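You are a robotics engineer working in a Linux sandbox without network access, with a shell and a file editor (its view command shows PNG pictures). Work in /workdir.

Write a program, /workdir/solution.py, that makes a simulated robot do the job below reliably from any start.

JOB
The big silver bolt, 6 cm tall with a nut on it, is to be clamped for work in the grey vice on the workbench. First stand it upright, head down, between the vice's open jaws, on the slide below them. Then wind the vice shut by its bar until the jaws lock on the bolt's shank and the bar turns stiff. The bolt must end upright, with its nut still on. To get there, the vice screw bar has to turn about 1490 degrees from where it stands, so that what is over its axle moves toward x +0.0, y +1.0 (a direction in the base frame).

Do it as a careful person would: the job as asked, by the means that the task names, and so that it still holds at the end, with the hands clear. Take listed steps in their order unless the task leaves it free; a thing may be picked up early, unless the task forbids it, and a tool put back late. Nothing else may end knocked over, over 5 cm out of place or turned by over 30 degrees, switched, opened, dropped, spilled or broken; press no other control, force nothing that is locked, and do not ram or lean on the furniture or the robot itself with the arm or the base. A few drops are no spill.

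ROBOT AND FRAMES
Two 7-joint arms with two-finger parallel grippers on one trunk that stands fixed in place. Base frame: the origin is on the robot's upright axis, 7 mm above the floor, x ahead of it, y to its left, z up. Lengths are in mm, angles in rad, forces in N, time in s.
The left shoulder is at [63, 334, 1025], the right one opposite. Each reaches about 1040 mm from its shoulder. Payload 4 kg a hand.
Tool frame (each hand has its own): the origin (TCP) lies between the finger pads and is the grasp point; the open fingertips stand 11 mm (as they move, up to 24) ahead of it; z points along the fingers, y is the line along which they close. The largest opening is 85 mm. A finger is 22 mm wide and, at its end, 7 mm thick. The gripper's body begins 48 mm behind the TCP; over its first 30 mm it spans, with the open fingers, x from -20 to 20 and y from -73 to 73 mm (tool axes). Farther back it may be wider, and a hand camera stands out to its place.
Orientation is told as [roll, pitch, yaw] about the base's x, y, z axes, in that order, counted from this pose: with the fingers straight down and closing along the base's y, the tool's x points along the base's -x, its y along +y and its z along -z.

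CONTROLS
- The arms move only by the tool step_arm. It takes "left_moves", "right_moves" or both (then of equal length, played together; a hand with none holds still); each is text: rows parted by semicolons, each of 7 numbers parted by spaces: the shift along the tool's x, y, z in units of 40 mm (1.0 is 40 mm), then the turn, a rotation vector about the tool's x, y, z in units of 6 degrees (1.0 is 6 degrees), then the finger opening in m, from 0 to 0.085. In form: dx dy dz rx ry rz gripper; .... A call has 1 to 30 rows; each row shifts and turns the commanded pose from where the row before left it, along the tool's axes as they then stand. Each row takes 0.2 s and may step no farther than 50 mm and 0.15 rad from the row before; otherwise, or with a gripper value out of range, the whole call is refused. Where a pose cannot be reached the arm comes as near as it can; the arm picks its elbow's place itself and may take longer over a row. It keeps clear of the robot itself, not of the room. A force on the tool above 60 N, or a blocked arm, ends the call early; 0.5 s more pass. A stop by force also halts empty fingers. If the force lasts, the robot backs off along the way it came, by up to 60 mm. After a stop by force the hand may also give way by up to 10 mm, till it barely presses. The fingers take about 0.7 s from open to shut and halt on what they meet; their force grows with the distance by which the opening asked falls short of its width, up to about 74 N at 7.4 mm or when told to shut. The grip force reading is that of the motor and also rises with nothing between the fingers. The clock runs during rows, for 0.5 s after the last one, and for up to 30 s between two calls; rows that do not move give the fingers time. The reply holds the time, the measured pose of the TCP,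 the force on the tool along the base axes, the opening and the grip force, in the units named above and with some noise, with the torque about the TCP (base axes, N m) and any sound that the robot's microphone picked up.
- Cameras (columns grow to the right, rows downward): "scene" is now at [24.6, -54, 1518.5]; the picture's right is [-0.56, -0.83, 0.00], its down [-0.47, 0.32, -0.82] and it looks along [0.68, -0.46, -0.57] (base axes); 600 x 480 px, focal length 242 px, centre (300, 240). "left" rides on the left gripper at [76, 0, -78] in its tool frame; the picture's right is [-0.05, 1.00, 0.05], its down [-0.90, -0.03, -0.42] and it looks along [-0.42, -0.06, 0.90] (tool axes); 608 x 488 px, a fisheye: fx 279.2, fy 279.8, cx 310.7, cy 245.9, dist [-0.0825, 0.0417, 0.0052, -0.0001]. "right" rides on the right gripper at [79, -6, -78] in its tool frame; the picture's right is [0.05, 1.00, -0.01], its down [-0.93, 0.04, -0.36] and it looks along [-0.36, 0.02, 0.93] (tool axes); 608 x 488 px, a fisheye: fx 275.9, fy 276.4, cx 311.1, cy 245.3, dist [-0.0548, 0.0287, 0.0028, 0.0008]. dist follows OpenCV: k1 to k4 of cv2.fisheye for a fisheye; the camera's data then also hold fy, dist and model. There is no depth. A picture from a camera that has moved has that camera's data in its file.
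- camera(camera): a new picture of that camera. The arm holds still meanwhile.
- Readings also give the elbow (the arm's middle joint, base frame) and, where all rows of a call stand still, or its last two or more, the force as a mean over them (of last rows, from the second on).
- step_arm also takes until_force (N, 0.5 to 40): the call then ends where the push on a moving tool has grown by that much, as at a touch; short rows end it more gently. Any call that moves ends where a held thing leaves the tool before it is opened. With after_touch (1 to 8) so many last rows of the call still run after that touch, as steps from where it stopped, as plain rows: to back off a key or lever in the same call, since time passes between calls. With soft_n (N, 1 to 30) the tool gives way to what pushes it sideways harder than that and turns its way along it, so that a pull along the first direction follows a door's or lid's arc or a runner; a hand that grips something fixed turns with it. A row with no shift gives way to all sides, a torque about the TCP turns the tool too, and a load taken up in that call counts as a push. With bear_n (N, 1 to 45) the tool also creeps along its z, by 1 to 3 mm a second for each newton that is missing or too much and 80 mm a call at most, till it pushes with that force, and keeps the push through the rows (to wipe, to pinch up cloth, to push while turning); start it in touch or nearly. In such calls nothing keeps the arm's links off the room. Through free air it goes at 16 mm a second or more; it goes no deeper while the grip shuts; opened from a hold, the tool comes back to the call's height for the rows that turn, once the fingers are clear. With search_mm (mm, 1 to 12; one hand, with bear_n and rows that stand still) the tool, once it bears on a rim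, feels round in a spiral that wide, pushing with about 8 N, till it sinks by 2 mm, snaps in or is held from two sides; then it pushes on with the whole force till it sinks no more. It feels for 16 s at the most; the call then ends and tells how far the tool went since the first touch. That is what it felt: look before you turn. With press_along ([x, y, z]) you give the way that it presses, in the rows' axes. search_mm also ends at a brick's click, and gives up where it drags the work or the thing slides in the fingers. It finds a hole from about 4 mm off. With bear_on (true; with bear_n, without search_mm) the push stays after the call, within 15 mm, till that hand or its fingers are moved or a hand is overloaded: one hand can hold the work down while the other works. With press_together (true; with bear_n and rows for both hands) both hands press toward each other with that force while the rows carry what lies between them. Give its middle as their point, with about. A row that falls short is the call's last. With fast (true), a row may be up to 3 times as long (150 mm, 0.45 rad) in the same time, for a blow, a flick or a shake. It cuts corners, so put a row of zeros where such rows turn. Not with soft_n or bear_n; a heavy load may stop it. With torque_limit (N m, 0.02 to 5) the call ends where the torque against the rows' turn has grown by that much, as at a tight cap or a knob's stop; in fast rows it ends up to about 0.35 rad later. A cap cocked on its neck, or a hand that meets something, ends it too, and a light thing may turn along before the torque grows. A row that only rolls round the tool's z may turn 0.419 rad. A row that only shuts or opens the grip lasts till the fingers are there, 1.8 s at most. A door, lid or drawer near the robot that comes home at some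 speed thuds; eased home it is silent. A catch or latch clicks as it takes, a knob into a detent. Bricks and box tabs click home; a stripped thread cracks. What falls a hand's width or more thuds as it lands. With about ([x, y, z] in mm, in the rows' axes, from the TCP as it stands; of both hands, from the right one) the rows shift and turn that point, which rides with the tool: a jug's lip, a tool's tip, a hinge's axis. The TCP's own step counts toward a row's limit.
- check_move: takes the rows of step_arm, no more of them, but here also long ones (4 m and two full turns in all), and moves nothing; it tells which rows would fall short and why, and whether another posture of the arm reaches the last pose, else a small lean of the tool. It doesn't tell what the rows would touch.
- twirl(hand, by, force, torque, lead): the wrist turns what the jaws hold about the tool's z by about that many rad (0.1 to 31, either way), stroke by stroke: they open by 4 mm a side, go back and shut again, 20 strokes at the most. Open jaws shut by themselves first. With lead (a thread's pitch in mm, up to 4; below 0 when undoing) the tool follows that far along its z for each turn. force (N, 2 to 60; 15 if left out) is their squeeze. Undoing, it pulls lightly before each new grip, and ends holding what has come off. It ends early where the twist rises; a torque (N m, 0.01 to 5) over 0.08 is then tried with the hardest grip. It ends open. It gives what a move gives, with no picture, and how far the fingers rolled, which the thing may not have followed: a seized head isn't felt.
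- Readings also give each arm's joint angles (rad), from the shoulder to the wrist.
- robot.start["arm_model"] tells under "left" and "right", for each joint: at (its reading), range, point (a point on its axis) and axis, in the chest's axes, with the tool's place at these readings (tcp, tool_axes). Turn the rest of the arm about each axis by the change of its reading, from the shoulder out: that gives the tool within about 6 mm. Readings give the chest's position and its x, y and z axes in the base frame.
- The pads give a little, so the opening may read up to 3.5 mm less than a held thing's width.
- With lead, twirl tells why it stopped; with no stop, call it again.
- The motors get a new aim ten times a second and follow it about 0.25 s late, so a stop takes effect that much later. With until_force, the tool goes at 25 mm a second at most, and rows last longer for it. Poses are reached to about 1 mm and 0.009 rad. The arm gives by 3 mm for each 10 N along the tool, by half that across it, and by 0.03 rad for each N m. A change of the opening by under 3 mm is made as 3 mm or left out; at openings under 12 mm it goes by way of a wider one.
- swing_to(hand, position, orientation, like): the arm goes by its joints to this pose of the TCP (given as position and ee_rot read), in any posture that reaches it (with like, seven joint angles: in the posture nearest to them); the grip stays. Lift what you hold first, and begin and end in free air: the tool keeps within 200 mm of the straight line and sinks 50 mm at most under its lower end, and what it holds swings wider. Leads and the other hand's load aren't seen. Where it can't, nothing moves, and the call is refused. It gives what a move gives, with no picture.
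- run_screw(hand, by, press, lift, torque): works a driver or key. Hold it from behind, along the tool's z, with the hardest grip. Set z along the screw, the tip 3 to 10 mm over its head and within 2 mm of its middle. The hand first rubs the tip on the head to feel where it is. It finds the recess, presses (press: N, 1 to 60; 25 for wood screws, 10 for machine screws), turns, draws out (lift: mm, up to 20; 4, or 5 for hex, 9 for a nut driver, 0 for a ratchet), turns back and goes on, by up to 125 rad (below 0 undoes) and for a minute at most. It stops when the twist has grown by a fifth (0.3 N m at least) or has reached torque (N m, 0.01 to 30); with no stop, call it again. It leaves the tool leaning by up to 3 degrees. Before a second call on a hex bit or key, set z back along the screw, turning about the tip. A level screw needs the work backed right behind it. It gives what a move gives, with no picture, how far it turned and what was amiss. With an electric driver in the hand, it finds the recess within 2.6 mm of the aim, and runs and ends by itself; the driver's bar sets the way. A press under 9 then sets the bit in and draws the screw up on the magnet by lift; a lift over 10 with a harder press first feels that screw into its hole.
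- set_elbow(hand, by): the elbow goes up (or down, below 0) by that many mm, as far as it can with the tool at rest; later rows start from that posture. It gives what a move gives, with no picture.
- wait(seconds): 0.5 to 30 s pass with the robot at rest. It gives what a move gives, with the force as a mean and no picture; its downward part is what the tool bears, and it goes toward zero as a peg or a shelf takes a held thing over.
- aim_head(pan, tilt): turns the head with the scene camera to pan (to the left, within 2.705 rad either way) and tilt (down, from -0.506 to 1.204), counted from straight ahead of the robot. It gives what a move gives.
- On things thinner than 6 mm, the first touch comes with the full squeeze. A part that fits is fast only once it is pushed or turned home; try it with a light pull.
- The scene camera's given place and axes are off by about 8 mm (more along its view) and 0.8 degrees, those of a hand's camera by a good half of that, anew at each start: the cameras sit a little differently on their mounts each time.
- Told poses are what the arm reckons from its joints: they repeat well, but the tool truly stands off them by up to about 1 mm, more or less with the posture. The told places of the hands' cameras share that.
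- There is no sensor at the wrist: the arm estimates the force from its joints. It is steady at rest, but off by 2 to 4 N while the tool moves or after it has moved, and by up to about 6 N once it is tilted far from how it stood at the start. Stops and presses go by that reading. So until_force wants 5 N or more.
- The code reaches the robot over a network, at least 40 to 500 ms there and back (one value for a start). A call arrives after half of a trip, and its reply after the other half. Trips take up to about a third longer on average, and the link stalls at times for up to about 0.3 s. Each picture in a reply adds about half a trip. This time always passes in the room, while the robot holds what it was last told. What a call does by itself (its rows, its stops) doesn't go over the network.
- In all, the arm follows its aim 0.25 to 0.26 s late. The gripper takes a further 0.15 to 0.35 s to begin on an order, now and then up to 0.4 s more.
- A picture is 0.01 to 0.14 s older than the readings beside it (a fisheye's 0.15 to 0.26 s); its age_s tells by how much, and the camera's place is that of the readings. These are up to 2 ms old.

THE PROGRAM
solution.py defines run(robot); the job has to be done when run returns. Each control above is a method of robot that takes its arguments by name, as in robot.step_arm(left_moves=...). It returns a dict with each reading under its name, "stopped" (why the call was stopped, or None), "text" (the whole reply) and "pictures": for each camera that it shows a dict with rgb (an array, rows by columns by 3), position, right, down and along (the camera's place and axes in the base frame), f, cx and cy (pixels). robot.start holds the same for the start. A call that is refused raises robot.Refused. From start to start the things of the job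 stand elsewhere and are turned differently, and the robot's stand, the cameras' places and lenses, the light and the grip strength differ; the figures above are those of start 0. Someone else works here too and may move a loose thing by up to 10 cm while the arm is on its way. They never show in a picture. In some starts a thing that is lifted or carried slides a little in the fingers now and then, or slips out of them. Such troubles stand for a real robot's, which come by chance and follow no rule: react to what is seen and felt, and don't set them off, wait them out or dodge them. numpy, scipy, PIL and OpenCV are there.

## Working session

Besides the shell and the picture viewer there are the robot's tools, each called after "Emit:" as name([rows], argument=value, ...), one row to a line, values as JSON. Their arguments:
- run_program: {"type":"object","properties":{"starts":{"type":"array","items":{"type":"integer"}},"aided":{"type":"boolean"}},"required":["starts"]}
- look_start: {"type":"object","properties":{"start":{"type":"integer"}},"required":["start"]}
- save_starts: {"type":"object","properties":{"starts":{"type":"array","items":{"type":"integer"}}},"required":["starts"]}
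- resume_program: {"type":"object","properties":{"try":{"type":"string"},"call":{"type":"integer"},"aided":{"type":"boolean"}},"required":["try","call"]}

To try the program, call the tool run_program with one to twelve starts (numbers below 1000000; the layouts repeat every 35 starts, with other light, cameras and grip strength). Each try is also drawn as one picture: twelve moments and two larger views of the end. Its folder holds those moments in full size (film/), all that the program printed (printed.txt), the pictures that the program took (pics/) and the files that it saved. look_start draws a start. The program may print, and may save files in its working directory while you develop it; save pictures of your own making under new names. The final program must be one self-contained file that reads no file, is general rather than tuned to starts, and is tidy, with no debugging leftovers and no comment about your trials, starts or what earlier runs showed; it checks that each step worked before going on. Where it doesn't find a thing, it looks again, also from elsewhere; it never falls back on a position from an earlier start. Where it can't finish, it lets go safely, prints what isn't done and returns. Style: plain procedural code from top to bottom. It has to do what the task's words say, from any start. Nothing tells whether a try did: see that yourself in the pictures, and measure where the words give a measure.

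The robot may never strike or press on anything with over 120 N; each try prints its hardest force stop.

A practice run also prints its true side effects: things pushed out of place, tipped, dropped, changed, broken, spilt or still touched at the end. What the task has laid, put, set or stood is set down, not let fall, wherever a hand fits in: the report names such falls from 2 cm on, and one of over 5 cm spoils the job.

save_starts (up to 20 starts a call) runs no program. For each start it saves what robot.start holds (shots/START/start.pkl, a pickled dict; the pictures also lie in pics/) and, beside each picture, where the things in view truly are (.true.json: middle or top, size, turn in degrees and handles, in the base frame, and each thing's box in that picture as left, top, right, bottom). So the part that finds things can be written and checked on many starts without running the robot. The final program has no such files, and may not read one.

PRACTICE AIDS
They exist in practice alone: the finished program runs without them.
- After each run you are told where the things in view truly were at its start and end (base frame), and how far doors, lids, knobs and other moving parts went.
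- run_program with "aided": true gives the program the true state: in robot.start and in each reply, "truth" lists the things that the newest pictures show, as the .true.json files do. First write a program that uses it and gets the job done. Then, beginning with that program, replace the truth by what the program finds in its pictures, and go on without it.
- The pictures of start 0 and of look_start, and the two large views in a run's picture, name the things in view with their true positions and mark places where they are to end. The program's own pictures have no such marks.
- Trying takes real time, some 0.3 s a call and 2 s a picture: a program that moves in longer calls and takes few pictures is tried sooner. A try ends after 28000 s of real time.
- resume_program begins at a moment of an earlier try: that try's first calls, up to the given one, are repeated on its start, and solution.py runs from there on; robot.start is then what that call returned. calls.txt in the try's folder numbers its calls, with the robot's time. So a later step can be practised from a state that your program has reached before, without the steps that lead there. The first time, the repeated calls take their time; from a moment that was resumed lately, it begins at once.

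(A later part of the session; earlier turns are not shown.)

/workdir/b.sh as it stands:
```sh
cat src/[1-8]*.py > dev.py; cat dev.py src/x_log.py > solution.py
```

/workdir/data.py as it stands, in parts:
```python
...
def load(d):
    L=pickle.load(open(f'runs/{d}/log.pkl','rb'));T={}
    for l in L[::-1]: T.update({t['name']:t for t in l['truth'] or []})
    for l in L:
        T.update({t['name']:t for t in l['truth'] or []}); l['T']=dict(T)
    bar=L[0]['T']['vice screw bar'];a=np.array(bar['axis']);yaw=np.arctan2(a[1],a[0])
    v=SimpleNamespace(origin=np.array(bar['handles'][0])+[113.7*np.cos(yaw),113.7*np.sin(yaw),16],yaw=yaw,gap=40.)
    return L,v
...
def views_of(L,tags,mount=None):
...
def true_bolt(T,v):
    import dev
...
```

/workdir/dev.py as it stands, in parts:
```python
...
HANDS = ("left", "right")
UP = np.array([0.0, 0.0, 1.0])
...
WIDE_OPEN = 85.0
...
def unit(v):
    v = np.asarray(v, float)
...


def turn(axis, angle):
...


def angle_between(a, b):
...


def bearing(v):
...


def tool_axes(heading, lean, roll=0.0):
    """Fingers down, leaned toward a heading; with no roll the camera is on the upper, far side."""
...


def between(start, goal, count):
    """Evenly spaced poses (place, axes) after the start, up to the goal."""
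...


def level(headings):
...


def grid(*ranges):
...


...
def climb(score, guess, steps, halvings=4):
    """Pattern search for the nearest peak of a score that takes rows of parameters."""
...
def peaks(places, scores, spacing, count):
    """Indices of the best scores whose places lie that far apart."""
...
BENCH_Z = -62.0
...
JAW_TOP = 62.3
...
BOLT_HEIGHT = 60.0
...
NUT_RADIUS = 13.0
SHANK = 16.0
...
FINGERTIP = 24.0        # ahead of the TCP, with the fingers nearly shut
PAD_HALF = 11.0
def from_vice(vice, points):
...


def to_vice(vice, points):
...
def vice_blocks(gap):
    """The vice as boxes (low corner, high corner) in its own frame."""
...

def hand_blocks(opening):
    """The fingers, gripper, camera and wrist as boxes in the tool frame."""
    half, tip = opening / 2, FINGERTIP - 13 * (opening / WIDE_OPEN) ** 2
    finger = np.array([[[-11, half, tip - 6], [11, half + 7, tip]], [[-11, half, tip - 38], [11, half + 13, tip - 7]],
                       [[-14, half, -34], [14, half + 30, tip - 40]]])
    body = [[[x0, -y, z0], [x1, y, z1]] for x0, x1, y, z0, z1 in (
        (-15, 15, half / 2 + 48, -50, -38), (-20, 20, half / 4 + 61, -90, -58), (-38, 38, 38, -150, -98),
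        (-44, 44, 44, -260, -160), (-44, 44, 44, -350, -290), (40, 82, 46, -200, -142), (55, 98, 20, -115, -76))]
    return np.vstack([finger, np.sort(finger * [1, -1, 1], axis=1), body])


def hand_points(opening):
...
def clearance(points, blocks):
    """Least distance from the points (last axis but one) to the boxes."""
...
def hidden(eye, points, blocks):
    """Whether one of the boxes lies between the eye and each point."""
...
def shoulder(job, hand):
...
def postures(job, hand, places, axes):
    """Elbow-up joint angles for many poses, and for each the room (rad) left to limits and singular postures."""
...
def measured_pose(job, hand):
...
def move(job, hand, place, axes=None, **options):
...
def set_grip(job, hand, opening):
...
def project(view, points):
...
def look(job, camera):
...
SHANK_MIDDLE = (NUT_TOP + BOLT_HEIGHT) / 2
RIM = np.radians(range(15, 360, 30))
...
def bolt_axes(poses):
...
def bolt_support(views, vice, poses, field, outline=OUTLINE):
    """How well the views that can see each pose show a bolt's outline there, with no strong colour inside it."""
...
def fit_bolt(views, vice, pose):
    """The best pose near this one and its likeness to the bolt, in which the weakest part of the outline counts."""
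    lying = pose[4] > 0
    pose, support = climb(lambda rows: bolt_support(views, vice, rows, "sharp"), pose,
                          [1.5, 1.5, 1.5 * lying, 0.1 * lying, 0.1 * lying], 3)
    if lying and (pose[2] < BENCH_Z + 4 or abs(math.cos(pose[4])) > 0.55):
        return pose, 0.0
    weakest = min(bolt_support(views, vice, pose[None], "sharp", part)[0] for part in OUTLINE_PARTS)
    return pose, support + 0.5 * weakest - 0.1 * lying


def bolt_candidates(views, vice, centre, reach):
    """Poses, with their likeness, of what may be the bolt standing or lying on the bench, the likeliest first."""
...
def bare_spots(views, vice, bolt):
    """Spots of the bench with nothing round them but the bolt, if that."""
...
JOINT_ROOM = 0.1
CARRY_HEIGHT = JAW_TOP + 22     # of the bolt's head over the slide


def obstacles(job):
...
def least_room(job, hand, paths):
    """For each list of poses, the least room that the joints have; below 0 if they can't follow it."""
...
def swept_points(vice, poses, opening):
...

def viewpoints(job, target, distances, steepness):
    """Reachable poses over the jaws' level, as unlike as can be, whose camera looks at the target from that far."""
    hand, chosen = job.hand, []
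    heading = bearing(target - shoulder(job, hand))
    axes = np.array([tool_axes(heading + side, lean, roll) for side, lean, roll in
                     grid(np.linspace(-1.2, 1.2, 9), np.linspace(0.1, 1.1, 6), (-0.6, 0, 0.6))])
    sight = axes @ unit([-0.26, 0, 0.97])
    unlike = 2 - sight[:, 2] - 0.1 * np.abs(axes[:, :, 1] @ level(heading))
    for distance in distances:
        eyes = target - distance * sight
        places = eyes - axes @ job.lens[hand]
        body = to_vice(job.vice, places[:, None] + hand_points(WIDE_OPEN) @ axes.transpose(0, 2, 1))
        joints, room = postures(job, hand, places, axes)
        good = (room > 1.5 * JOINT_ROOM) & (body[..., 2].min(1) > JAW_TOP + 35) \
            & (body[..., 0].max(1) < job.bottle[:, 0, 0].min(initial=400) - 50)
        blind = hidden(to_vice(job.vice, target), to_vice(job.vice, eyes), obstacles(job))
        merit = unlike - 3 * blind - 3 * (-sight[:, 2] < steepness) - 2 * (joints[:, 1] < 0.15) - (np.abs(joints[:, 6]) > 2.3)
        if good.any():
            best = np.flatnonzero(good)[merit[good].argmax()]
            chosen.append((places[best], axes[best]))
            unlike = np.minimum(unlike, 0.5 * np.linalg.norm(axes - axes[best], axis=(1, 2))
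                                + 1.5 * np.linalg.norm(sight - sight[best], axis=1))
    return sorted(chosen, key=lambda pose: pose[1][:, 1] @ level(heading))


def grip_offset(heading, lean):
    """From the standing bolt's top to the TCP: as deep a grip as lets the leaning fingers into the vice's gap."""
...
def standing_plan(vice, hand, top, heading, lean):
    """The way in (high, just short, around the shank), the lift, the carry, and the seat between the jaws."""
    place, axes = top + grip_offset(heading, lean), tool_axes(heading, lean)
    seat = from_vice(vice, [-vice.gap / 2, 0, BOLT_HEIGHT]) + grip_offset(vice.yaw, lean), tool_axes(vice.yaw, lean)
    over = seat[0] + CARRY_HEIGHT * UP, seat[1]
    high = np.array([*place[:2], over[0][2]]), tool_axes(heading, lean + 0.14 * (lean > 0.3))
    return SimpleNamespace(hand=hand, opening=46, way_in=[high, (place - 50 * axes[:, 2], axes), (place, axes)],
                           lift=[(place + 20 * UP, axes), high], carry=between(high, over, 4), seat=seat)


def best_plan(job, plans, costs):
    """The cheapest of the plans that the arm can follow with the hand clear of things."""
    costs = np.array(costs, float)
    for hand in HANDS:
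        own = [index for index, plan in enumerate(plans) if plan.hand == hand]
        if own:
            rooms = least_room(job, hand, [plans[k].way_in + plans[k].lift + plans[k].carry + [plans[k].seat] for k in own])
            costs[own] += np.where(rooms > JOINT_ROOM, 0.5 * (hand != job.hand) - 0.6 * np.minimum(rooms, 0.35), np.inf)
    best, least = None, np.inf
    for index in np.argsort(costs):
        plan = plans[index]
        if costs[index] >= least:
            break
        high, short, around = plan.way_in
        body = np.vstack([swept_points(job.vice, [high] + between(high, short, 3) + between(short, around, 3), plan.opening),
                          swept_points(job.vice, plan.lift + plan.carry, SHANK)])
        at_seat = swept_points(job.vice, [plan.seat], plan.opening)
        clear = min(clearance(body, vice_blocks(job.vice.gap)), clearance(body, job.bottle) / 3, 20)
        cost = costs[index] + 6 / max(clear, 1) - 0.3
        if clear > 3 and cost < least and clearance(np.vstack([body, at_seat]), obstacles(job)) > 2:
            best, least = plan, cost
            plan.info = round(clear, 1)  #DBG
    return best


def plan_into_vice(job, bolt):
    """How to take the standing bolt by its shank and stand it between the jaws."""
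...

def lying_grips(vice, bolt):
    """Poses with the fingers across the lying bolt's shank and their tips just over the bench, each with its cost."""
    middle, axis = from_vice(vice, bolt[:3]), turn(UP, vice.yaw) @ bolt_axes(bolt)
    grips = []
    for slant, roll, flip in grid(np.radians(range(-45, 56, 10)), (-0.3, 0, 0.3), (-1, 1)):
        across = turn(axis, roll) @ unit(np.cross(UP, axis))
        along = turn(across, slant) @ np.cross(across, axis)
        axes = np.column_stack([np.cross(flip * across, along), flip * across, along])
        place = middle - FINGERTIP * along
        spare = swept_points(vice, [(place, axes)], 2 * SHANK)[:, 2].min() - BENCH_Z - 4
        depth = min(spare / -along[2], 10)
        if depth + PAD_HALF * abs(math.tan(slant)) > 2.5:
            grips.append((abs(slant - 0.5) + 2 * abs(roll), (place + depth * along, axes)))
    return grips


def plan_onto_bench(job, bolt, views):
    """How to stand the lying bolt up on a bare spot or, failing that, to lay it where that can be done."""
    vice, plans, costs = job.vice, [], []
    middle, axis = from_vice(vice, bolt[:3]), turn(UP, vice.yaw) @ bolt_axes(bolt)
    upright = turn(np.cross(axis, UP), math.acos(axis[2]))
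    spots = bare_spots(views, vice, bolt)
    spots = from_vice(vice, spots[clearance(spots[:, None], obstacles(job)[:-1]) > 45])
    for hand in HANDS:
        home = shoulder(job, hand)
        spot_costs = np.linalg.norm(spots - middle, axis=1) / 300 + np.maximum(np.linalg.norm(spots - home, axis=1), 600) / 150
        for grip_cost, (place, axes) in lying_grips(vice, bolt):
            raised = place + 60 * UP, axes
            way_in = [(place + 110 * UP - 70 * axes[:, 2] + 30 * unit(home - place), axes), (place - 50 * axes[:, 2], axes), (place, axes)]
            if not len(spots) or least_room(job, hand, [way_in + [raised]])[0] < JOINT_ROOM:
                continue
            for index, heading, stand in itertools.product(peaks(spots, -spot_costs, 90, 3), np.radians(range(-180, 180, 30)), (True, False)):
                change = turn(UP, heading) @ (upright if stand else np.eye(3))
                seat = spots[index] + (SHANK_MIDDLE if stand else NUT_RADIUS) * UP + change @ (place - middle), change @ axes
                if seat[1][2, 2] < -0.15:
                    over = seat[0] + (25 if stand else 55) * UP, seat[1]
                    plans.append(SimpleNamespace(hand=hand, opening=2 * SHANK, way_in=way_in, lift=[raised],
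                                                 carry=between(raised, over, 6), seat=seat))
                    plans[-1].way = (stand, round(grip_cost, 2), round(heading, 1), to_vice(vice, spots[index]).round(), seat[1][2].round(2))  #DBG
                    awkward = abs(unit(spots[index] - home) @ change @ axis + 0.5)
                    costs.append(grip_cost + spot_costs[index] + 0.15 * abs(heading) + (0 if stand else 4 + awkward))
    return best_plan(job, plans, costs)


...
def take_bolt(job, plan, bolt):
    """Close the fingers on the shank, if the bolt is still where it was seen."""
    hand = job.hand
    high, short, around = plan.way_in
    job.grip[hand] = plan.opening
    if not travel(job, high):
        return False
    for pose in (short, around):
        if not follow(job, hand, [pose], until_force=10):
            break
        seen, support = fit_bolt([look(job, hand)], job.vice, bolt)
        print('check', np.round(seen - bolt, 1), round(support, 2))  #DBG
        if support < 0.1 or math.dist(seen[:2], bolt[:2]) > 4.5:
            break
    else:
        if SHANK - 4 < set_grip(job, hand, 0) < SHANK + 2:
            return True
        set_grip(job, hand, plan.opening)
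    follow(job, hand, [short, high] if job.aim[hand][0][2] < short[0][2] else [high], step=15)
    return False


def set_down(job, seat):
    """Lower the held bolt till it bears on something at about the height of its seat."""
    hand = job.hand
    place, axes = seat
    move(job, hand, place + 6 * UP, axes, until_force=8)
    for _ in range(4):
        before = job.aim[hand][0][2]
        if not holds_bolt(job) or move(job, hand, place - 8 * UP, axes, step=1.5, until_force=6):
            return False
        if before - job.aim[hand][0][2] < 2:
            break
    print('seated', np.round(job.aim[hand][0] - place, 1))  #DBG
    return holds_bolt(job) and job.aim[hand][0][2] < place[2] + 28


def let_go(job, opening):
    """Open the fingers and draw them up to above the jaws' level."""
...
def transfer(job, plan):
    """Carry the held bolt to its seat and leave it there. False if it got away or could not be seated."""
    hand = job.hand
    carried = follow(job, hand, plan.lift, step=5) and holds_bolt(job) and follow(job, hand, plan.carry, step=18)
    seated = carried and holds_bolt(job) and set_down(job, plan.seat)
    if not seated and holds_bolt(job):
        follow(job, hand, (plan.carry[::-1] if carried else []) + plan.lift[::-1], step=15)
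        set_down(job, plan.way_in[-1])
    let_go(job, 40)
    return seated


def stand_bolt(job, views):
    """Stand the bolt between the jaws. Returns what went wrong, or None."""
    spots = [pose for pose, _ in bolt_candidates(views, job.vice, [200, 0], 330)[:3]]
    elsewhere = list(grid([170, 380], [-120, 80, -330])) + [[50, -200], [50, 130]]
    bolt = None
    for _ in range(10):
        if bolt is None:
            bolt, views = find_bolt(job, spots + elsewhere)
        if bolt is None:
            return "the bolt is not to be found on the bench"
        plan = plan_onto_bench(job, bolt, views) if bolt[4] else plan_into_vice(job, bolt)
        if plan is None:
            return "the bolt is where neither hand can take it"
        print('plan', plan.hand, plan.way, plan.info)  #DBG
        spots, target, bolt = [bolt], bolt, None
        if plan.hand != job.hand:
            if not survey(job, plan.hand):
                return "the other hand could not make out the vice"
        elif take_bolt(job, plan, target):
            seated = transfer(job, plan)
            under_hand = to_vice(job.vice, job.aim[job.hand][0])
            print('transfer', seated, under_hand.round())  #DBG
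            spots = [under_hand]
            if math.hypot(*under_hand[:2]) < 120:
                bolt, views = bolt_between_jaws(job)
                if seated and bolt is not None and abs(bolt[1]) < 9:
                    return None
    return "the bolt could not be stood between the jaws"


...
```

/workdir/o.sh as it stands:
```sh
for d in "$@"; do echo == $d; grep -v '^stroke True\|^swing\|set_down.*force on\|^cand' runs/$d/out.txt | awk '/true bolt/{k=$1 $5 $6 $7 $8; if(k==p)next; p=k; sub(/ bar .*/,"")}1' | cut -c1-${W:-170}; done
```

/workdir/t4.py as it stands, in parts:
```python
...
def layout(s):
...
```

```bash
cd /workdir && W=150 sh o.sh 013_start{18,29}; grep -c 'left the tool' runs/013*/out.txt
```

```text
== 013_start18
fit 0.54 0.47 [-1.81  2.37 -4.88  0.02]
    find_bolt 75.4 true bolt [182.7 -80.9 -32.6] 0
bolt [182.375  -81.9375] 4 [([182.9, -79.9, -20.5, 0.0, 0.0], 0.39), ([247.8, -205.9, -53.9, 0.1, 1.3], 0.15), ([127.2, -256.4, -46.4, -0.0, 1.6], 0.1
plan left [0. 8.] 20
    take_bolt 105.2 true bolt [182.7 -80.9 -32.6] 0
check [0.4 0.  0.  0.  0. ] 0.48
check [-0.4  0.   0.   0.   0. ] 0.44
   ! ['follow', 'transfer', 'stand_bolt'] 115.4 stopped in row 17 (left hand): the held thing left the tool; the commanded pose is now the [ -0.1   0.
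transfer False [182. -79. 127.]
    find_bolt 130.1 true bolt [211.1 -74.6 -50.6] 93
bolt [182.19503895 -79.36028112] 4 [([209.7, -63.7, -51.5, 1.7, 1.6], 0.5), ([209.9, -64.6, -50.2, 4.8, 1.4], 0.4), ([209.5, -58.2, -52.8, 1.6, 2.0], 
plan left (True, 0.11, -1.0, array([190., -60., -62.]), array([-0.82,  0.  , -0.57])) 18.6
    take_bolt 165.5 true bolt [211.1 -74.6 -50.6] 93
check [ 0.2 -1.3 -7.1  0.   0. ] 0.0
    find_bolt 176.0 true bolt [211.1 -74.6 -50.6] 93
bolt [209.69503895 -63.67278112] 4 [([210.2, -63.5, -52.4, 1.7, 1.6], 0.51), ([210.4, -64.5, -52.1, 4.8, 1.5], 0.43), ([212.6, -85.9, -45.7, 4.9, 1.3]
plan left (True, 0.11, -1.0, array([190., -60., -62.]), array([-0.82,  0.  , -0.57])) 19.3
    take_bolt 211.1 true bolt [211.1 -74.6 -50.6] 93
check [ 0.  -1.3 -4.5  0.   0. ] 0.51
check [ 0.2 -1.9 -1.7  0.   0.1] 0.43
seated [ 0.   0.4 -0.1]
transfer True [175. -71. 127.]
    find_bolt 240.6 true bolt [188.3 -60.9 -32.6] 0
bolt [174.67054354 -71.04271124] 4 [([188.7, -61.4, -20.5, 0.0, 0.0], 0.42), ([248.1, -206.5, -55.6, 0.1, 1.3], 0.17), ([125.5, -257.3, -47.8, 3.2, 1.
plan left [0. 8.] 20
    take_bolt 270.4 true bolt [188.3 -60.9 -32.6] 0
check [0.8 1.1 0.  0.  0. ] 0.47
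check [-0.4  0.9  0.   0.   0. ] 0.42
   ! ['follow', 'transfer', 'stand_bolt'] 279.0 stopped in row 9 (left hand): the held thing left the tool; the commanded pose is now the  [  -0.     
transfer False [187. -61. 127.]
    find_bolt 293.2 true bolt [189.1 -60.2 -32.6] 0
bolt [187.48574807 -61.28409797] 4 [([188.5, -59.5, -20.5, 0.0, 0.0], 0.41), ([248.0, -206.7, -56.8, 0.1, 1.4], 0.17), ([182.4, -48.4, -20.5, 0.0, 0.0
plan left [0. 8.] 20
    take_bolt 323.3 true bolt [189.1 -60.2 -32.6] 0
check [0.6 0.4 0.  0.  0. ] 0.47
check [1.5 0.6 0.  0.  0. ] 0.42
seated [0.  0.4 0.3]
transfer True [-21.   0. 127.]
    bolt_between_jaws 361.8 true bolt [-18.6   0.4  29.4] 0
tip [-18.5    0.75  61.25] 0.61
    wind_shut 400.4 true bolt [-15.8   0.1  29.4] 0
    wind_shut 418.9 true bolt [-13.   -0.1  29.4] 0
    wind_shut 437.6 true bolt [-10.2  -0.4  29.4] 0
    wind_shut 456.2 true bolt [-8.   0.  29.4] 0
    wind_shut 532.1 true bolt [-7.2  0.7 29.4] 0
   ! ['follow', 'wind_shut', 'do_job'] 547.4 stopped in row 24 (left hand): the force on the tool changed by as much as was asked; the  [-3.3  0.1 24.
stroke False True [57. -2.] 14.75 0.55 [0.986, 0.489, -0.077, 1.319, 0.36, 1.477, -2.007]
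    bolt_between_jaws 560.9 true bolt [-7.2  0.7 29.4] 0
tip [-7.    -0.375 55.75 ] 0.42
Done: the bolt stands clamped in the vice.
== 013_start29
fit 0.46 0.46 [ 1.55  4.48 -5.38  0.  ]
no way
no way
    find_bolt 83.6 true bolt [141.3 -90.9 -31.6] 0
bolt [140.9375 -91.125 ] 2 [([139.6, -91.9, -20.5, 0.0, 0.0], 0.41), ([240.2, -228.8, -48.7, -0.2, 1.7], 0.28), ([-21.3, -234.8, -20.5, 0.0, 0.0], 0.2
plan right [45. 52.] 20
    take_bolt 106.7 true bolt [141.3 -90.9 -31.6] 0
check [0.2 0.8 0.  0.  0. ] 0.4
check [1.9 1.3 0.  0.  0. ] 0.52
   ! ['follow', 'transfer', 'stand_bolt'] 114.5 stopped in row 6 (right hand): the held thing left the tool; the commanded pose is now the [  -0.7    
transfer False [ 131. -100.  127.]
    find_bolt 126.6 true bolt [139.2 -91.5 -31.6] 0
bolt [131.44009959 -99.90341707] 4 [([139.3, -90.8, -20.5, 0.0, 0.0], 0.46), ([307.3, 54.3, -53.0, 6.4, 2.0], 0.28), ([238.4, -194.1, -54.9, 0.0, 1.7]
plan right [45. 52.] 20
    take_bolt 160.8 true bolt [139.2 -91.5 -31.6] 0
check [-1.1 -1.5  0.   0.   0. ] 0.35
check [-0.2  0.2  0.   0.   0. ] 0.37
   ! ['follow', 'transfer', 'stand_bolt'] 169.0 stopped in row 7 (right hand): the held thing left the tool; the commanded pose is now the [  -0.5    
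transfer False [131. -99. 127.]
    find_bolt 181.2 true bolt [ 138.6 -101.3  -31.6] 0
bolt [131.23583854 -98.61567586] 4 [([139.0, -100.9, -20.5, 0.0, 0.0], 0.5), ([305.4, 57.1, -54.9, 6.1, 1.7], 0.2), ([-20.9, -165.4, -20.5, 0.0, 0.0],
plan left [15. 24.] 19.8
fit 0.46 0.58 [-0.5   0.44 -0.5   0.01]
    find_bolt 248.1 true bolt [ 138.5 -102.4  -31.1] 0
bolt [ 139.04833854 -100.92817586] 3 [([138.4, -103.4, -20.5, 0.0, 0.0], 0.5), ([126.8, -93.9, -20.5, 0.0, 0.0], 0.21), ([322.0, -321.7, -44.0, 0.7, 1
plan left [15. 24.] 20
    take_bolt 270.1 true bolt [ 138.5 -102.4  -31.1] 0
check [-0.8 -0.2  0.   0.   0. ] 0.63
check [-0.6 -0.4  0.   0.   0. ] 0.58
seated [ 0.3 -0.1  1. ]
transfer True [-25.   0. 127.]
    bolt_between_jaws 305.4 true bolt [-21.    0.1  30.9] 0
tip [-21.125   0.25   59.5  ] 0.68
    wind_shut 346.4 true bolt [-18.9   0.6  30.9] 0
    wind_shut 365.3 true bolt [-15.3   1.1  30.9] 0
    wind_shut 383.9 true bolt [-12.5   0.9  30.9] 0
    wind_shut 402.7 true bolt [-9.6  0.7 30.9] 0
    wind_shut 421.2 true bolt [-6.8  0.5 30.9] 0
    wind_shut 458.4 true bolt [-7.6 -0.2 30.9] 0
   ! ['follow', 'wind_shut', 'do_job'] 492.4 stopped in row 24 (left hand): the force on the tool changed by as much as was asked; the  [ 2.5  4.6 20.
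    wind_shut 495.5 true bolt [-6.8  0.5 30.9] 0
stroke False True [59. -6.] 15.0 0.56 [0.138, 0.48, -0.346, 1.358, 0.073, 0.995, 0.269]
    bolt_between_jaws 502.7 true bolt [-6.8  0.5 30.9] 0
tip [-6.25  -0.375 58.5  ] 0.52
Done: the bolt stands clamped in the vice.
runs/013_start13/out.txt:0
runs/013_start16/out.txt:0
runs/013_start18/out.txt:2
runs/013_start19/out.txt:0
runs/013_start21/out.txt:0
runs/013_start24/out.txt:0
runs/013_start26/out.txt:1
runs/013_start27/out.txt:0
runs/013_start28/out.txt:4
runs/013_start29/out.txt:2
runs/013_start30/out.txt:0
runs/013_start31/out.txt:0
```

```bash
cd /workdir && grep set_down runs/013_start28/out.txt | sed 's/the force on the tool changed by as much as was asked; the//' | cut -c1-200; sed -n '18,26p' runs/013_start24/calls.txt | cut -c1-200; cat runs/013_start24/printed.txt | head; ls runs/013_start24 runs/013_start24/film
```

```text
   ! ['follow', 'move', 'set_down'] 205.9 stopped in row 1 (left hand):  c [ 1.2  0.6 15.7] [213.  68.  17.] [2.0, 0.8, 0.4] 13.2 
   ! ['follow', 'move', 'set_down'] 207.4 stopped in row 4 (left hand):  c [ 0.6  0.4 29.5] [212.  68.  16.] [2.4, 3.0, 2.9] 13.2 
   ! ['follow', 'move', 'set_down'] 336.9 stopped in row 9 (left hand):  c [0.4 0.3 8.2] [167.  80. -34.] [1.6, 2.1, 1.0] 14.8 
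   ! ['follow', 'move', 'set_down'] 338.6 stopped in row 5 (left hand):  c [0.3 0.4 8.3] [167.  80. -34.] [-0.8, 0.2, 0.1] 14.8 
   ! ['follow', 'move', 'set_down'] 633.0 stopped in row 10 (left hand):   [-1.5  0.2  4.7] [168.  61. -35.] [1.3, -0.6, 2.4] 14.8 
   ! ['follow', 'move', 'set_down'] 634.8 stopped in row 4 (left hand):  c [ 0.1 -0.   4.5] [169.  60. -36.] [0.3, 0.3, 1.2] 14.8 
   ! ['follow', 'move', 'set_down'] 707.1 stopped in row 10 (left hand):   [-0.4 -0.7  2.4] [165.  59. -34.] [4.1, -0.5, 3.4] 14.8 
   ! ['follow', 'move', 'set_down'] 716.2 stopped in row 9 (left hand):  c [0.4 0.  7.7] [166.  60. -34.] [1.3, -0.6, 0.9] 14.8 
   ! ['follow', 'move', 'set_down'] 718.0 stopped in row 5 (left hand):  c [0.3 0.2 7.7] [166.  60. -34.] [1.8, -0.2, 2.4] 14.8 
18 40.2 s camera
19 43.7 s step_arm
20 44.9 s wait
21 45.1 s camera
22 48.6 s step_arm
23 49.8 s wait
24 50.0 s camera
25 53.3 s step_arm
26 54.2 s step_arm
Not done: the bolt is not to be found on the bench; it is not in the vice, and the vice is not wound shut.
runs/013_start24:
calls.txt
film
film.png
log.pkl
out.txt
pics
printed.txt
solution.py

runs/013_start24/film:
00_0s.png
01_13s.png
02_29s.png
03_34s.png
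04_45s.png
05_65s.png
06_75s.png
07_86s.png
08_97s.png
09_102s.png
10_114s.png
11_125s.png
```

View /workdir/runs/013_start24/film.png

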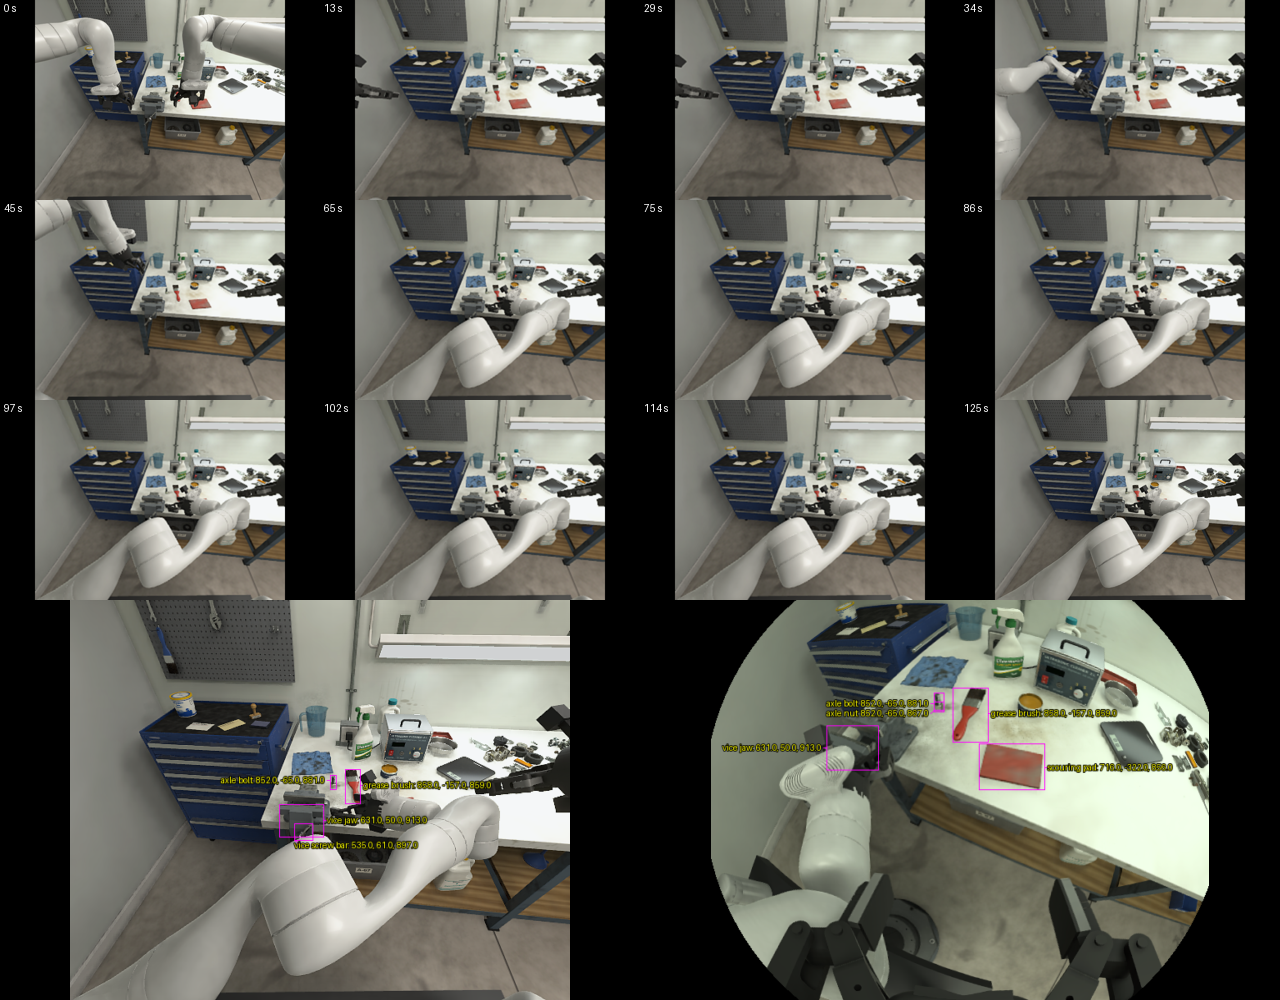

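```bash
cd /workdir && cat dev.py > solution.py && cat >> solution.py <<'E'
def run(robot):
    job = SimpleNamespace(robot=robot, now=robot.start, hand='left', mount={}, aim={}, grip=dict.fromkeys(HANDS, WIDE_OPEN))
    for hand in HANDS: job.aim[hand] = measured_pose(job, hand)
    print(robot.start['text'][:300]); print(robot.start['left_elbow'],robot.start['left_position'],robot.start['right_position'],robot.start['head pan, tilt'])
    p,a=job.aim['left']
    for d in ([0,0,1],[0,0,-1],[0,1,0],[1,0,0],[-1,0,0]):
        print(d,robot.check_move(left_moves=' '.join(map(str,a.T@d))+' 0 0 0 0.085')['text'][:250])
    print(move(job,'left',p+[0,30,0]),job.now['text'][:300])
    print('right',move(job,'right',job.aim['right'][0]+[0,-60,0]))
    print(move(job,'left',p+[0,30,0]))
E
```

```text
(no output)
```

Emit:
resume_program(try="013_start24", call=25)

```text
start 24: the program ran to its end; ended at 57 s after 8 calls; force stops 0; side effects: none; picture: runs/014_start24/film.png
truly, at the start (base frame, mm): axle bolt middle [852.0, -65.0, 881.0], turned -41.0 degrees; vice screw bar middle [535.0, 61.0, 897.0], turned to 2280.0 degrees (shut 0.0, open 200.0); vice jaw middle [631.0, 50.0, 913.0], slid to 38.0 (shut 0.0, open 80.0); scouring pad middle [716.0, -322.0, 856.0]
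truly, at the end (base frame, mm): axle bolt middle [852.0, -65.0, 881.0], turned -41.0 degrees; vice screw bar middle [535.0, 61.0, 897.0], turned to 2280.0 degrees (shut 0.0, open 200.0); vice jaw middle [631.0, 50.0, 913.0], slid to 38.0 (shut 0.0, open 80.0); axle nut middle [852.0, -65.0, 867.0], turned -41.0 degrees; scouring pad middle [716.0, -322.0, 856.0]; grease brush middle [858.0, -157.0, 859.0], turned 2.0 degrees
truly, parts that move: vice screw bar turns from 0 (shut) to 200 (open) degrees: 2280 at the start, 2280 to 2280 on the way, 2280 at the end; vice jaw slides from 0 (shut) to 80 (open) mm: 38 at the start, 38 to 38 on the way, 38 at the end
clock: 53.3
left_position: [510.8, -77.6, 1067.5]
left_ee_rot: [-0.082, 1.1, -2.508]
left_wrist_force: [4.4, -1.3, 1.6]
left_wrist_torque: [-0.42, 0.54, 0.52]
left_opening: 85.1
left_gripper_force: 0.0
left_joint angles: [1.312, 0.925, 0.354, 0.901, 0.785, 1.634, -1.805]
left_elbow: [152.1, 5.1, 127
[152.1, 5.1, 1276.1] [510.8, -77.6, 1067.5] [379.9, -335.3, 1239.7] [-0.003, 0.742]
[0, 0, 1] left hand would fall short: row 1 (row 1: the arm would meet the other arm; short by 40.0 mm and 0.0 rad; no clear posture reaches the last pose from here; it does with the tool turned by [0.175, -0.192, -0.017] rad about the base axes)
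[0, 0, -1] every row is in reach
[0, 1, 0] every row is in reach
[1, 0, 0] left hand would fall short: row 1 (row 1: the arm would meet the other arm; short by 40.0 mm and 0.0 rad; no clear posture reaches the last pose from here; it does with the tool turned by [0.175, -0.192, -0.017] rad about the base axes)
[-1, 0, 0] every row is in reach
True clock: 55.1
left_position: [510.4, -47.9, 1067.7]
left_ee_rot: [-0.08, 1.101, -2.511]
left_wrist_force: [4.4, -2.1, 1.7]
left_wrist_torque: [-0.3, 0.56, 0.67]
left_opening: 85.1
left_gripper_force: 0.0
left_joint angles: [1.321, 0.848, 0.361, 1.065, 0.803, 1.559, -1.859]
left_elbow: [143.9, 23.9, 13
right True
True
```

```bash
cd /workdir && python - <<'E'
def sub(p,a,b):
    s=open(p).read(); assert s.count(a)==1,(p,a,s.count(a)); open(p,'w').write(s.replace(a,b))
def subfn(p,name,new):
    s=open(p).read(); i=s.index('def '+name+'('); j=s.find('\n\n\n',i); j=len(s.rstrip()) if j<0 else j
    open(p,'w').write(s[:i]+new.strip('\n')+s[j:])
open('ed.py','w').write('''
def sub(p,a,b):
    s=open(p).read(); assert s.count(a)==1,(p,a,s.count(a)); open(p,'w').write(s.replace(a,b))
def subfn(p,name,new):
    s=open(p).read(); i=s.index('def '+name+'('); j=s.find('\\n\\n\\n',i); j=len(s.rstrip()) if j<0 else j
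    open(p,'w').write(s[:i]+new.strip('\\n')+s[j:])
''')
p='src/15_shapes.py'
sub(p,'''def hand_blocks(opening):''','''def finger_reach(opening):
    return FINGERTIP - 13 * (opening / WIDE_OPEN) ** 2


def hand_blocks(opening):''')
sub(p,"opening / 2, FINGERTIP - 13 * (opening / WIDE_OPEN) ** 2","opening / 2, finger_reach(opening)")
p='src/50_plan.py'
subfn(p,'viewpoints','''
def viewpoints(job, target, distances, steepness):
    """Reachable poses over the jaws' level, as unlike as can be, that look at the target from about that far."""
    hand, chosen = job.hand, []
    heading = bearing(target - shoulder(job, hand))
    ways = grid(np.linspace(-1.2, 1.2, 9), np.linspace(0.1, 1.1, 6), (-0.6, 0, 0.6), (1, 1.3, 1.7))
    axes = np.array([tool_axes(heading + side, lean, roll) for side, lean, roll, _ in ways])
    sight, farther = axes @ unit([-0.26, 0, 0.97]), ways[:, 3]
    unlike = 2 - sight[:, 2] - 0.1 * np.abs(axes[:, :, 1] @ level(heading))
    for distance in distances:
        eyes = target - distance * farther[:, None] * sight
        places = eyes - axes @ job.lens[hand]
        body = to_vice(job.vice, places[:, None] + hand_points(WIDE_OPEN) @ axes.transpose(0, 2, 1))
        joints, room = postures(job, hand, places, axes)
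        good = (room > 1.5 * JOINT_ROOM) & (body[..., 2].min(1) > JAW_TOP + 35) \\
            & (body[..., 0].max(1) < job.bottle[:, 0, 0].min(initial=400) - 50)
        blind = hidden(to_vice(job.vice, target), to_vice(job.vice, eyes), obstacles(job)) | (-sight[:, 2] < steepness)
        merit = unlike - 3 * blind - 4 * farther - 2 * (joints[:, 1] < 0.15) - (np.abs(joints[:, 6]) > 2.3)
        good &= unlike > 0
        if good.any():
            best = np.flatnonzero(good)[merit[good].argmax()]
            chosen.append((places[best], axes[best]))
            unlike = np.minimum(unlike, 0.5 * np.linalg.norm(axes - axes[best], axis=(1, 2))
                                + 1.5 * np.linalg.norm(sight - sight[best], axis=1))
    return sorted(chosen, key=lambda pose: pose[1][:, 1] @ level(heading))
''')
sub(p,"SimpleNamespace(hand=hand, opening=46, way_in=[high, (place - 50 * axes[:, 2], axes), (place, axes)],","SimpleNamespace(hand=hand, width=SHANK, opening=46, way_in=[high, (place - 50 * axes[:, 2], axes), (place, axes)],")
subfn(p,'best_plan','''
def best_plan(job, plans, costs):
    """The cheapest of the plans that the arm can follow with the hand clear of things, or None."""
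    costs = np.array(costs, float)
    for hand in HANDS:
        own = [index for index, plan in enumerate(plans) if plan.hand == hand]
        if own:
            rooms = least_room(job, hand, [plans[k].way_in + plans[k].lift + plans[k].carry + [plans[k].seat] for k in own])
            costs[own] += np.where(rooms > JOINT_ROOM, 0.3 * (hand != job.hand) - 0.6 * np.minimum(rooms, 0.35), np.inf)
    best, least = None, np.inf
    for index in np.argsort(costs):
        plan = plans[index]
        if costs[index] >= least:
            break
        high, short, around = plan.way_in
        body = np.vstack([swept_points(job.vice, [high] + between(high, short, 3) + between(short, around, 3), plan.opening),
                          swept_points(job.vice, plan.lift + plan.carry, plan.width)])
        at_seat = swept_points(job.vice, [plan.seat], plan.opening)
        clear = min(clearance(body, vice_blocks(job.vice.gap)), clearance(body, job.bottle) / 3, 20)
        plan.cost = costs[index] + 6 / max(clear, 1) - 0.3
        if clear > 3 and plan.cost < least and clearance(np.vstack([body, at_seat]), obstacles(job)) > 2:
            best, least = plan, plan.cost
            plan.info = round(clear, 1)  #DBG
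    return best
''')
subfn(p,'lying_grips','''
def bolt_frame(vice, bolt):
    """The shank's middle and axes in the base frame: z toward the tip, x toward the side that it may lie on."""
    return from_vice(vice, bolt[:3]), turn(UP, vice.yaw + bolt[3]) @ turn([0, 1, 0], bolt[4])


def bench_grips(vice, bolt):
    """Grips (cost, width, pose) across the shank or, if it lies, from end to end, as deep as the bench allows."""
    middle, frame = bolt_frame(vice, bolt)
    if bolt[4]:
        ways = np.vstack([grid((-17, 0, 17), range(45, 136, 10), (0, 180)), grid(range(-45, 46, 15), [90], (-90, 90))])
    else:
        ways = grid(range(-180, 180, 15), range(15, 76, 10), [0])
    grips = []
    for side, lean, roll in np.radians(ways):
        axes = frame @ tool_axes(side, lean, roll)
        if abs(math.sin(roll)) > 0.5:
            cost, width, spot = 1.2 + abs(side), BOLT_HEIGHT, [0, 8 * math.sin(side), BOLT_HEIGHT / 2 - SHANK_MIDDLE]
        else:
            cost, width, spot = abs(lean - 1) + 3 * abs(axes[2, 1]), SHANK, [0, 0, PAD_HALF * math.sin(lean) - 13]
        place = middle + frame @ spot - finger_reach(width) * axes[:, 2]
        lowest = min(swept_points(vice, [(place, axes)], opening)[:, 2].min() for opening in (width, width + 16))
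        depth = min((lowest - BENCH_Z - 2.5) / -axes[2, 2], 10)
        if depth + PAD_HALF * abs(axes[2, 0] / axes[2, 2]) > 2.5:
            grips.append((cost, width, (place + depth * axes[:, 2], axes)))
    return grips


def plan_shift(job, bolt, goals):
    """How to take the bolt from the bench and leave it there again in one of the goal poses."""
    plans, costs = [], []
    middle, frame = bolt_frame(job.vice, bolt)
    for hand, (grip_cost, width, (place, axes)) in itertools.product(HANDS, bench_grips(job.vice, bolt)):
        high = place + 110 * UP - 70 * axes[:, 2] + 30 * unit(shoulder(job, hand) - place)
        way_in = [(high, axes), (place - 50 * axes[:, 2], axes), (place, axes)]
        if least_room(job, hand, [way_in])[0] < JOINT_ROOM:
            continue
        for goal in goals:
            goal_middle, goal_frame = bolt_frame(job.vice, goal)
            change = goal_frame @ frame.T
            seat = goal_middle + change @ (place - middle), change @ axes
            if seat[1][2, 2] < -0.24:
                track = np.linspace(bolt[:3], goal[:3], 8)
                rise = next((h for h in (45, 80, 120) if clearance(track + h * UP, obstacles(job)[:-1]) > 45), 170)
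                raised, over = (place + rise * UP, axes), (seat[0] + rise * UP, seat[1])
                plans.append(SimpleNamespace(hand=hand, width=width, opening=width + 16, way_in=way_in, lift=[raised],
                                             carry=between(raised, over, 6), seat=seat))
                plans[-1].way = (width, round(grip_cost, 2), rise, np.round(goal, 1), seat[1][2, 2].round(2))  #DBG
                costs.append(grip_cost + 2 * (seat[1][2, 2] > -0.35) + 0.15 * angle_between(frame, goal_frame)
                             + math.dist(goal[:2], HANDY_SPOT) / 300)
    return best_plan(job, plans, costs)
''')
subfn(p,'plan_onto_bench','''
def plan_onto_bench(job, bolt, views):
    """How to stand the bolt on a bare spot near the vice or, failing that, to lay it where that can be done."""
    spots = bare_spots(views, job.vice, bolt)
    spots = spots[(clearance(spots[:, None], vice_blocks(job.vice.gap)) > 45) & (clearance(spots[:, None], job.bottle) > 50)]
    if not len(spots):
        return None
    spots = spots[peaks(spots, -np.linalg.norm(spots[:, :2] - HANDY_SPOT, axis=1), 80, 3)]

    def poses_on(places, height, tilt):
        return [np.array([*(place + height * UP), heading, tilt]) for place in places for heading in RIM]

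    plan = plan_shift(job, bolt, poses_on(spots, SHANK_MIDDLE, 0))
    if plan or not bolt[4]:
        return plan
    for spot in spots:
        sequels = [(plan_shift(job, laid, poses_on([spot], SHANK_MIDDLE, 0)), laid)
                   for laid in poses_on([spot], NUT_RADIUS - 1, math.pi / 2)]
        for _, laid in sorted((pair for pair in sequels if pair[0]), key=lambda pair: pair[0].cost):
            plan = plan_shift(job, bolt, [laid])
            if plan:
                return plan
    return None
''')
sub(p,"CARRY_HEIGHT = JAW_TOP + 22     # of the bolt's head over the slide\n","CARRY_HEIGHT = JAW_TOP + 22     # of the bolt's head over the slide\nHANDY_SPOT = (170, -100)        # behind and beside the vice, away from the bench's edges\n")
E
sh b.sh; cat > t18.py <<'E'
from dev import *
import dev,time,pickle,sys
from t4 import layout
np.set_printoptions(suppress=True,precision=2,legacy='1.25')
def mk(s):
    d=pickle.load(open(f'shots/{s}/start.pkl','rb'))
    O,V,th=layout(s); vice=SimpleNamespace(origin=O+17.7*V[:,0],yaw=bearing(V[:,0]),gap=40.)
    job=SimpleNamespace(robot=SimpleNamespace(start=d),now=d,lens={h:np.array([77,0,-78.]) for h in HANDS},vice=vice,hand='left')
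    b=to_vice(vice,th['spray bottle']['centre'])*[1,1,0]+BENCH_Z*UP if 'spray bottle' in th else np.array([420,-200,BENCH_Z]);job.bottle=b+np.array([[[-50,-50,0],[50,50,275]]])
    return job,th
def spots(views,vice,bolt):
    g=grid(range(50,270,20),range(-140,130,20),[BENCH_Z]);return np.vstack([g,grid([50,70,90],[-260,-280],[BENCH_Z])])
dev.bare_spots=spots
if __name__=='__main__':
  for s in map(int,sys.argv[2:]):
    rng=np.random.default_rng(s)
    job,th=mk(s);b=to_vice(job.vice,th['axle bolt']['centre']);t=time.time();r='';bad=[]
    while len(r)<8:
        lying=sys.argv[1]=='L'
        pose=np.r_[b[:2]+rng.uniform(30,100)*level(rng.uniform(0,6.3))[:2],-51 if lying else -20.5,rng.uniform(0,6.3)*lying,1.63*lying]
        pts=pose[:3]+bolt_axes(pose)*grid([-30,-10,10])
        if clearance(pts,vice_blocks(40))<13 or clearance(pts,job.bottle)<8 or pts[:,0].min()<0: continue
        p=None if lying else plan_into_vice(job,pose)
        if p: r+='V';continue
        p=plan_onto_bench(job,pose,[])
        r+='-' if p is None else 'E' if p.width>20 else 'SL'[int(p.way[3][4]>0)]
        if p is None: bad.append(pose.round(1))
    print(s,b.round(),r,round(time.time()-t),bad,job.bottle[0].mean(0).round() if bad else '',flush=True)
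E
export OMP_NUM_THREADS=1 OPENBLAS_NUM_THREADS=1; (timeout 500 python t18.py L 26 28 20 7 24 > l.txt 2>&1 &  timeout 500 python t18.py S 26 28 20 7 24 0 5 9 14 15 17 31 11 > s.txt 2>&1; wait); cat l.txt s.txt
```

```text
26 [191. -57. -32.] SSSLELSL 136 [] 
28 [189. -96. -32.] LSS-LSSS 116 [array([148.1, -21.7, -51. ,   5.2,   1.6])] [ 420. -200.   76.]
20 [138. -45. -32.] SSLLLESE 119 [] 
26 [191. -57. -32.] VVVVVVVV 6 [] 
28 [189. -96. -32.] VVVVVVVV 5 [] 
20 [138. -45. -32.] VVVVVVVV 5 [] 
7 [ 212. -130.  -32.] SVVVVVVV 7 [] 
24 [217. -90. -32.] VVVVVVVV 5 [] 
0 [169. -99. -32.] VVVVVVVV 5 [] 
5 [ 190. -115.  -32.] VVVVVVVV 5 [] 
9 [215. -93. -32.] VVSVVVVS 12 [] 
14 [217. -70. -32.] VVVVVVVV 5 [] 
15 [ 264. -155.  -32.] VVVVVVVV 5 [] 
17 [  41. -147.  -32.] VVVVVVVV 5 [] 
31 [190. -54. -33.] VVVVVVVV 5 [] 
11 [195. -56. -33.] VVVVVVVV 5 [] 
```

```bash
cd /workdir && python - <<'E'
from ed import *
p='src/50_plan.py'
sub(p,'''        if least_room(job, hand, [way_in])[0] < JOINT_ROOM:
            continue
''','')
p='src/70_work.py'
sub(p,"if SHANK - 4 < set_grip(job, hand, 0) < SHANK + 2:","if -4.5 < set_grip(job, hand, 0) - plan.width < 3:")
sub(p,"place - 8 * UP, axes, step=1.5","place - 15 * UP, axes, step=1.5")
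sub(p,"let_go(job, 40)","let_go(job, plan.opening)")
sub(p,"fit_bolt([look(job, hand)], job.vice, bolt)","fit_bolt([look(job, hand)], job.vice, bolt)")
sub(p,"    for _ in range(10):\n        if bolt is None:","    for _ in range(24):\n        if bolt is None:")
p='src/40_bolt.py'
sub(p,'''    pose, support = climb(lambda rows: bolt_support(views, vice, rows, "sharp"), pose,
                          [1.5, 1.5, 1.5 * lying, 0.1 * lying, 0.1 * lying], 3)''','''    height_is_free = lying and len(views) > 1
    pose, support = climb(lambda rows: bolt_support(views, vice, rows, "sharp"), pose,
                          [1.5, 1.5, 1.5 * height_is_free, 0.1 * lying, 0.1 * height_is_free], 3)''')
E
sh b.sh; cat > t21.py <<'E'
from data import *
from dev import *
from mont import mont
import sys
np.set_printoptions(suppress=True,precision=2,legacy='1.25')
def groups(d,tag='find_bolt'):
    L,v=load(d);g=[]
    for l in L+[dict(tag='')]:
        if g and (l['tag']!=tag or len(g)==4):
            if len(g)>1: yield views_of(g,tag,g[0]['mount']),SimpleNamespace(**g[0]['vice'])
            g=[]
        if l['tag']==tag: g.append(l)
if __name__=='__main__':
  ims=[];lab=[]
  for d in sys.argv[1:]:
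    for V,vice in groups(d):
        if V[0].T['axle bolt']['tilt']<5: continue
        b,a=true_bolt(V[0].T,vice);F=bolt_candidates(V,vice,b,100)
        print(d,b,F[0][0][:3]-b,round(math.degrees(math.acos(min(1,bolt_axes(F[0][0])@a)))),round(math.degrees(F[0][0][4]-math.acos(a[2]))),[(round(float(s),2),int(np.linalg.norm(p[:3]-b)),round(bolt_axes(p)@a,1)) for p,s in F[:3]])
        for w in (V*2)[:4]:
            c=project(w,from_vice(vice,b-11*a)); k=2;h=55
            M=np.array([[k,0,(h-c[0])*k],[0,k,(h-c[1])*k]]);ims.append(cv2.warpAffine(w.rgb.astype(np.uint8)[...,::-1],M,(2*h*k,2*h*k),flags=cv2.INTER_CUBIC));lab.append('')
  cv2.imwrite('v/a.png',np.vstack([np.hstack((ims+ims[:4])[i:i+8]) for i in range(0,len(ims),8)]))
E
python t21.py 013_start28 013_start18
```

```text
013_start28 [348.76 -59.2  -50.88] [-6.62 -2.5   3.13] 8 8 [(0.27, 7, 1.0), (0.14, 60, -0.1), (0.13, 51, -0.1)]
013_start28 [348.76 -59.2  -50.88] [-0.62  1.06  1.63] 6 -6 [(0.4, 2, 1.0), (0.14, 101, -0.1), (0.11, 41, -0.1)]
013_start28 [177.96  40.56 -51.86] [-0.25  0.5   0.17] 2 0 [(0.52, 0, 1.0), (0.36, 2, -1.0), (0.2, 31, -0.1)]
013_start28 [152.76  76.81 -50.  ] [-0.62  0.12  1.12] 3 -2 [(0.51, 1, 1.0), (0.24, 1, -1.0), (0.15, 30, 0.0)]
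013_start28 [169.94  80.83 -50.  ] [ 1.06 -1.   -1.13] 3 -1 [(0.48, 1, 1.0), (0.31, 2, -1.0), (0.17, 31, 0.0)]
013_start28 [169.94  80.83 -50.  ] [ 1.06 -1.   -0.56] 4 -3 [(0.44, 1, 1.0), (0.29, 2, -1.0), (0.16, 31, 0.0)]
013_start28 [165.49  59.15 -50.  ] [ 0.88 -0.81 -1.88] 4 1 [(0.42, 2, 1.0), (0.37, 1, -1.0), (0.21, 23, 1.0)]
013_start28 [159.34  52.69 -51.85] [-0.06 -0.44  0.35] 2 0 [(0.54, 0, 1.0), (0.31, 6, -1.0), (0.15, 16, 1.0)]
013_start28 [159.34  52.69 -51.85] [ 0.5 -1.  -0.4] 4 3 [(0.6, 1, 1.0), (0.46, 11, 1.0), (0.38, 2, -1.0)]
013_start28 [169.56  60.38 -51.81] [ 0.69  0.12 -1.56] 4 4 [(0.57, 1, 1.0), (0.39, 1, -1.0), (0.2, 24, -0.9)]
013_start18 [209.29 -63.25 -50.62] [ 0.31 -0.44 -0.5 ] 3 1 [(0.5, 0, 1.0), (0.4, 1, -1.0), (0.12, 12, 1.0)]
013_start18 [209.29 -63.25 -50.62] [ 0.88 -0.44 -0.88] 5 4 [(0.51, 1, 1.0), (0.43, 2, -1.0), (0.15, 23, -1.0)]
```

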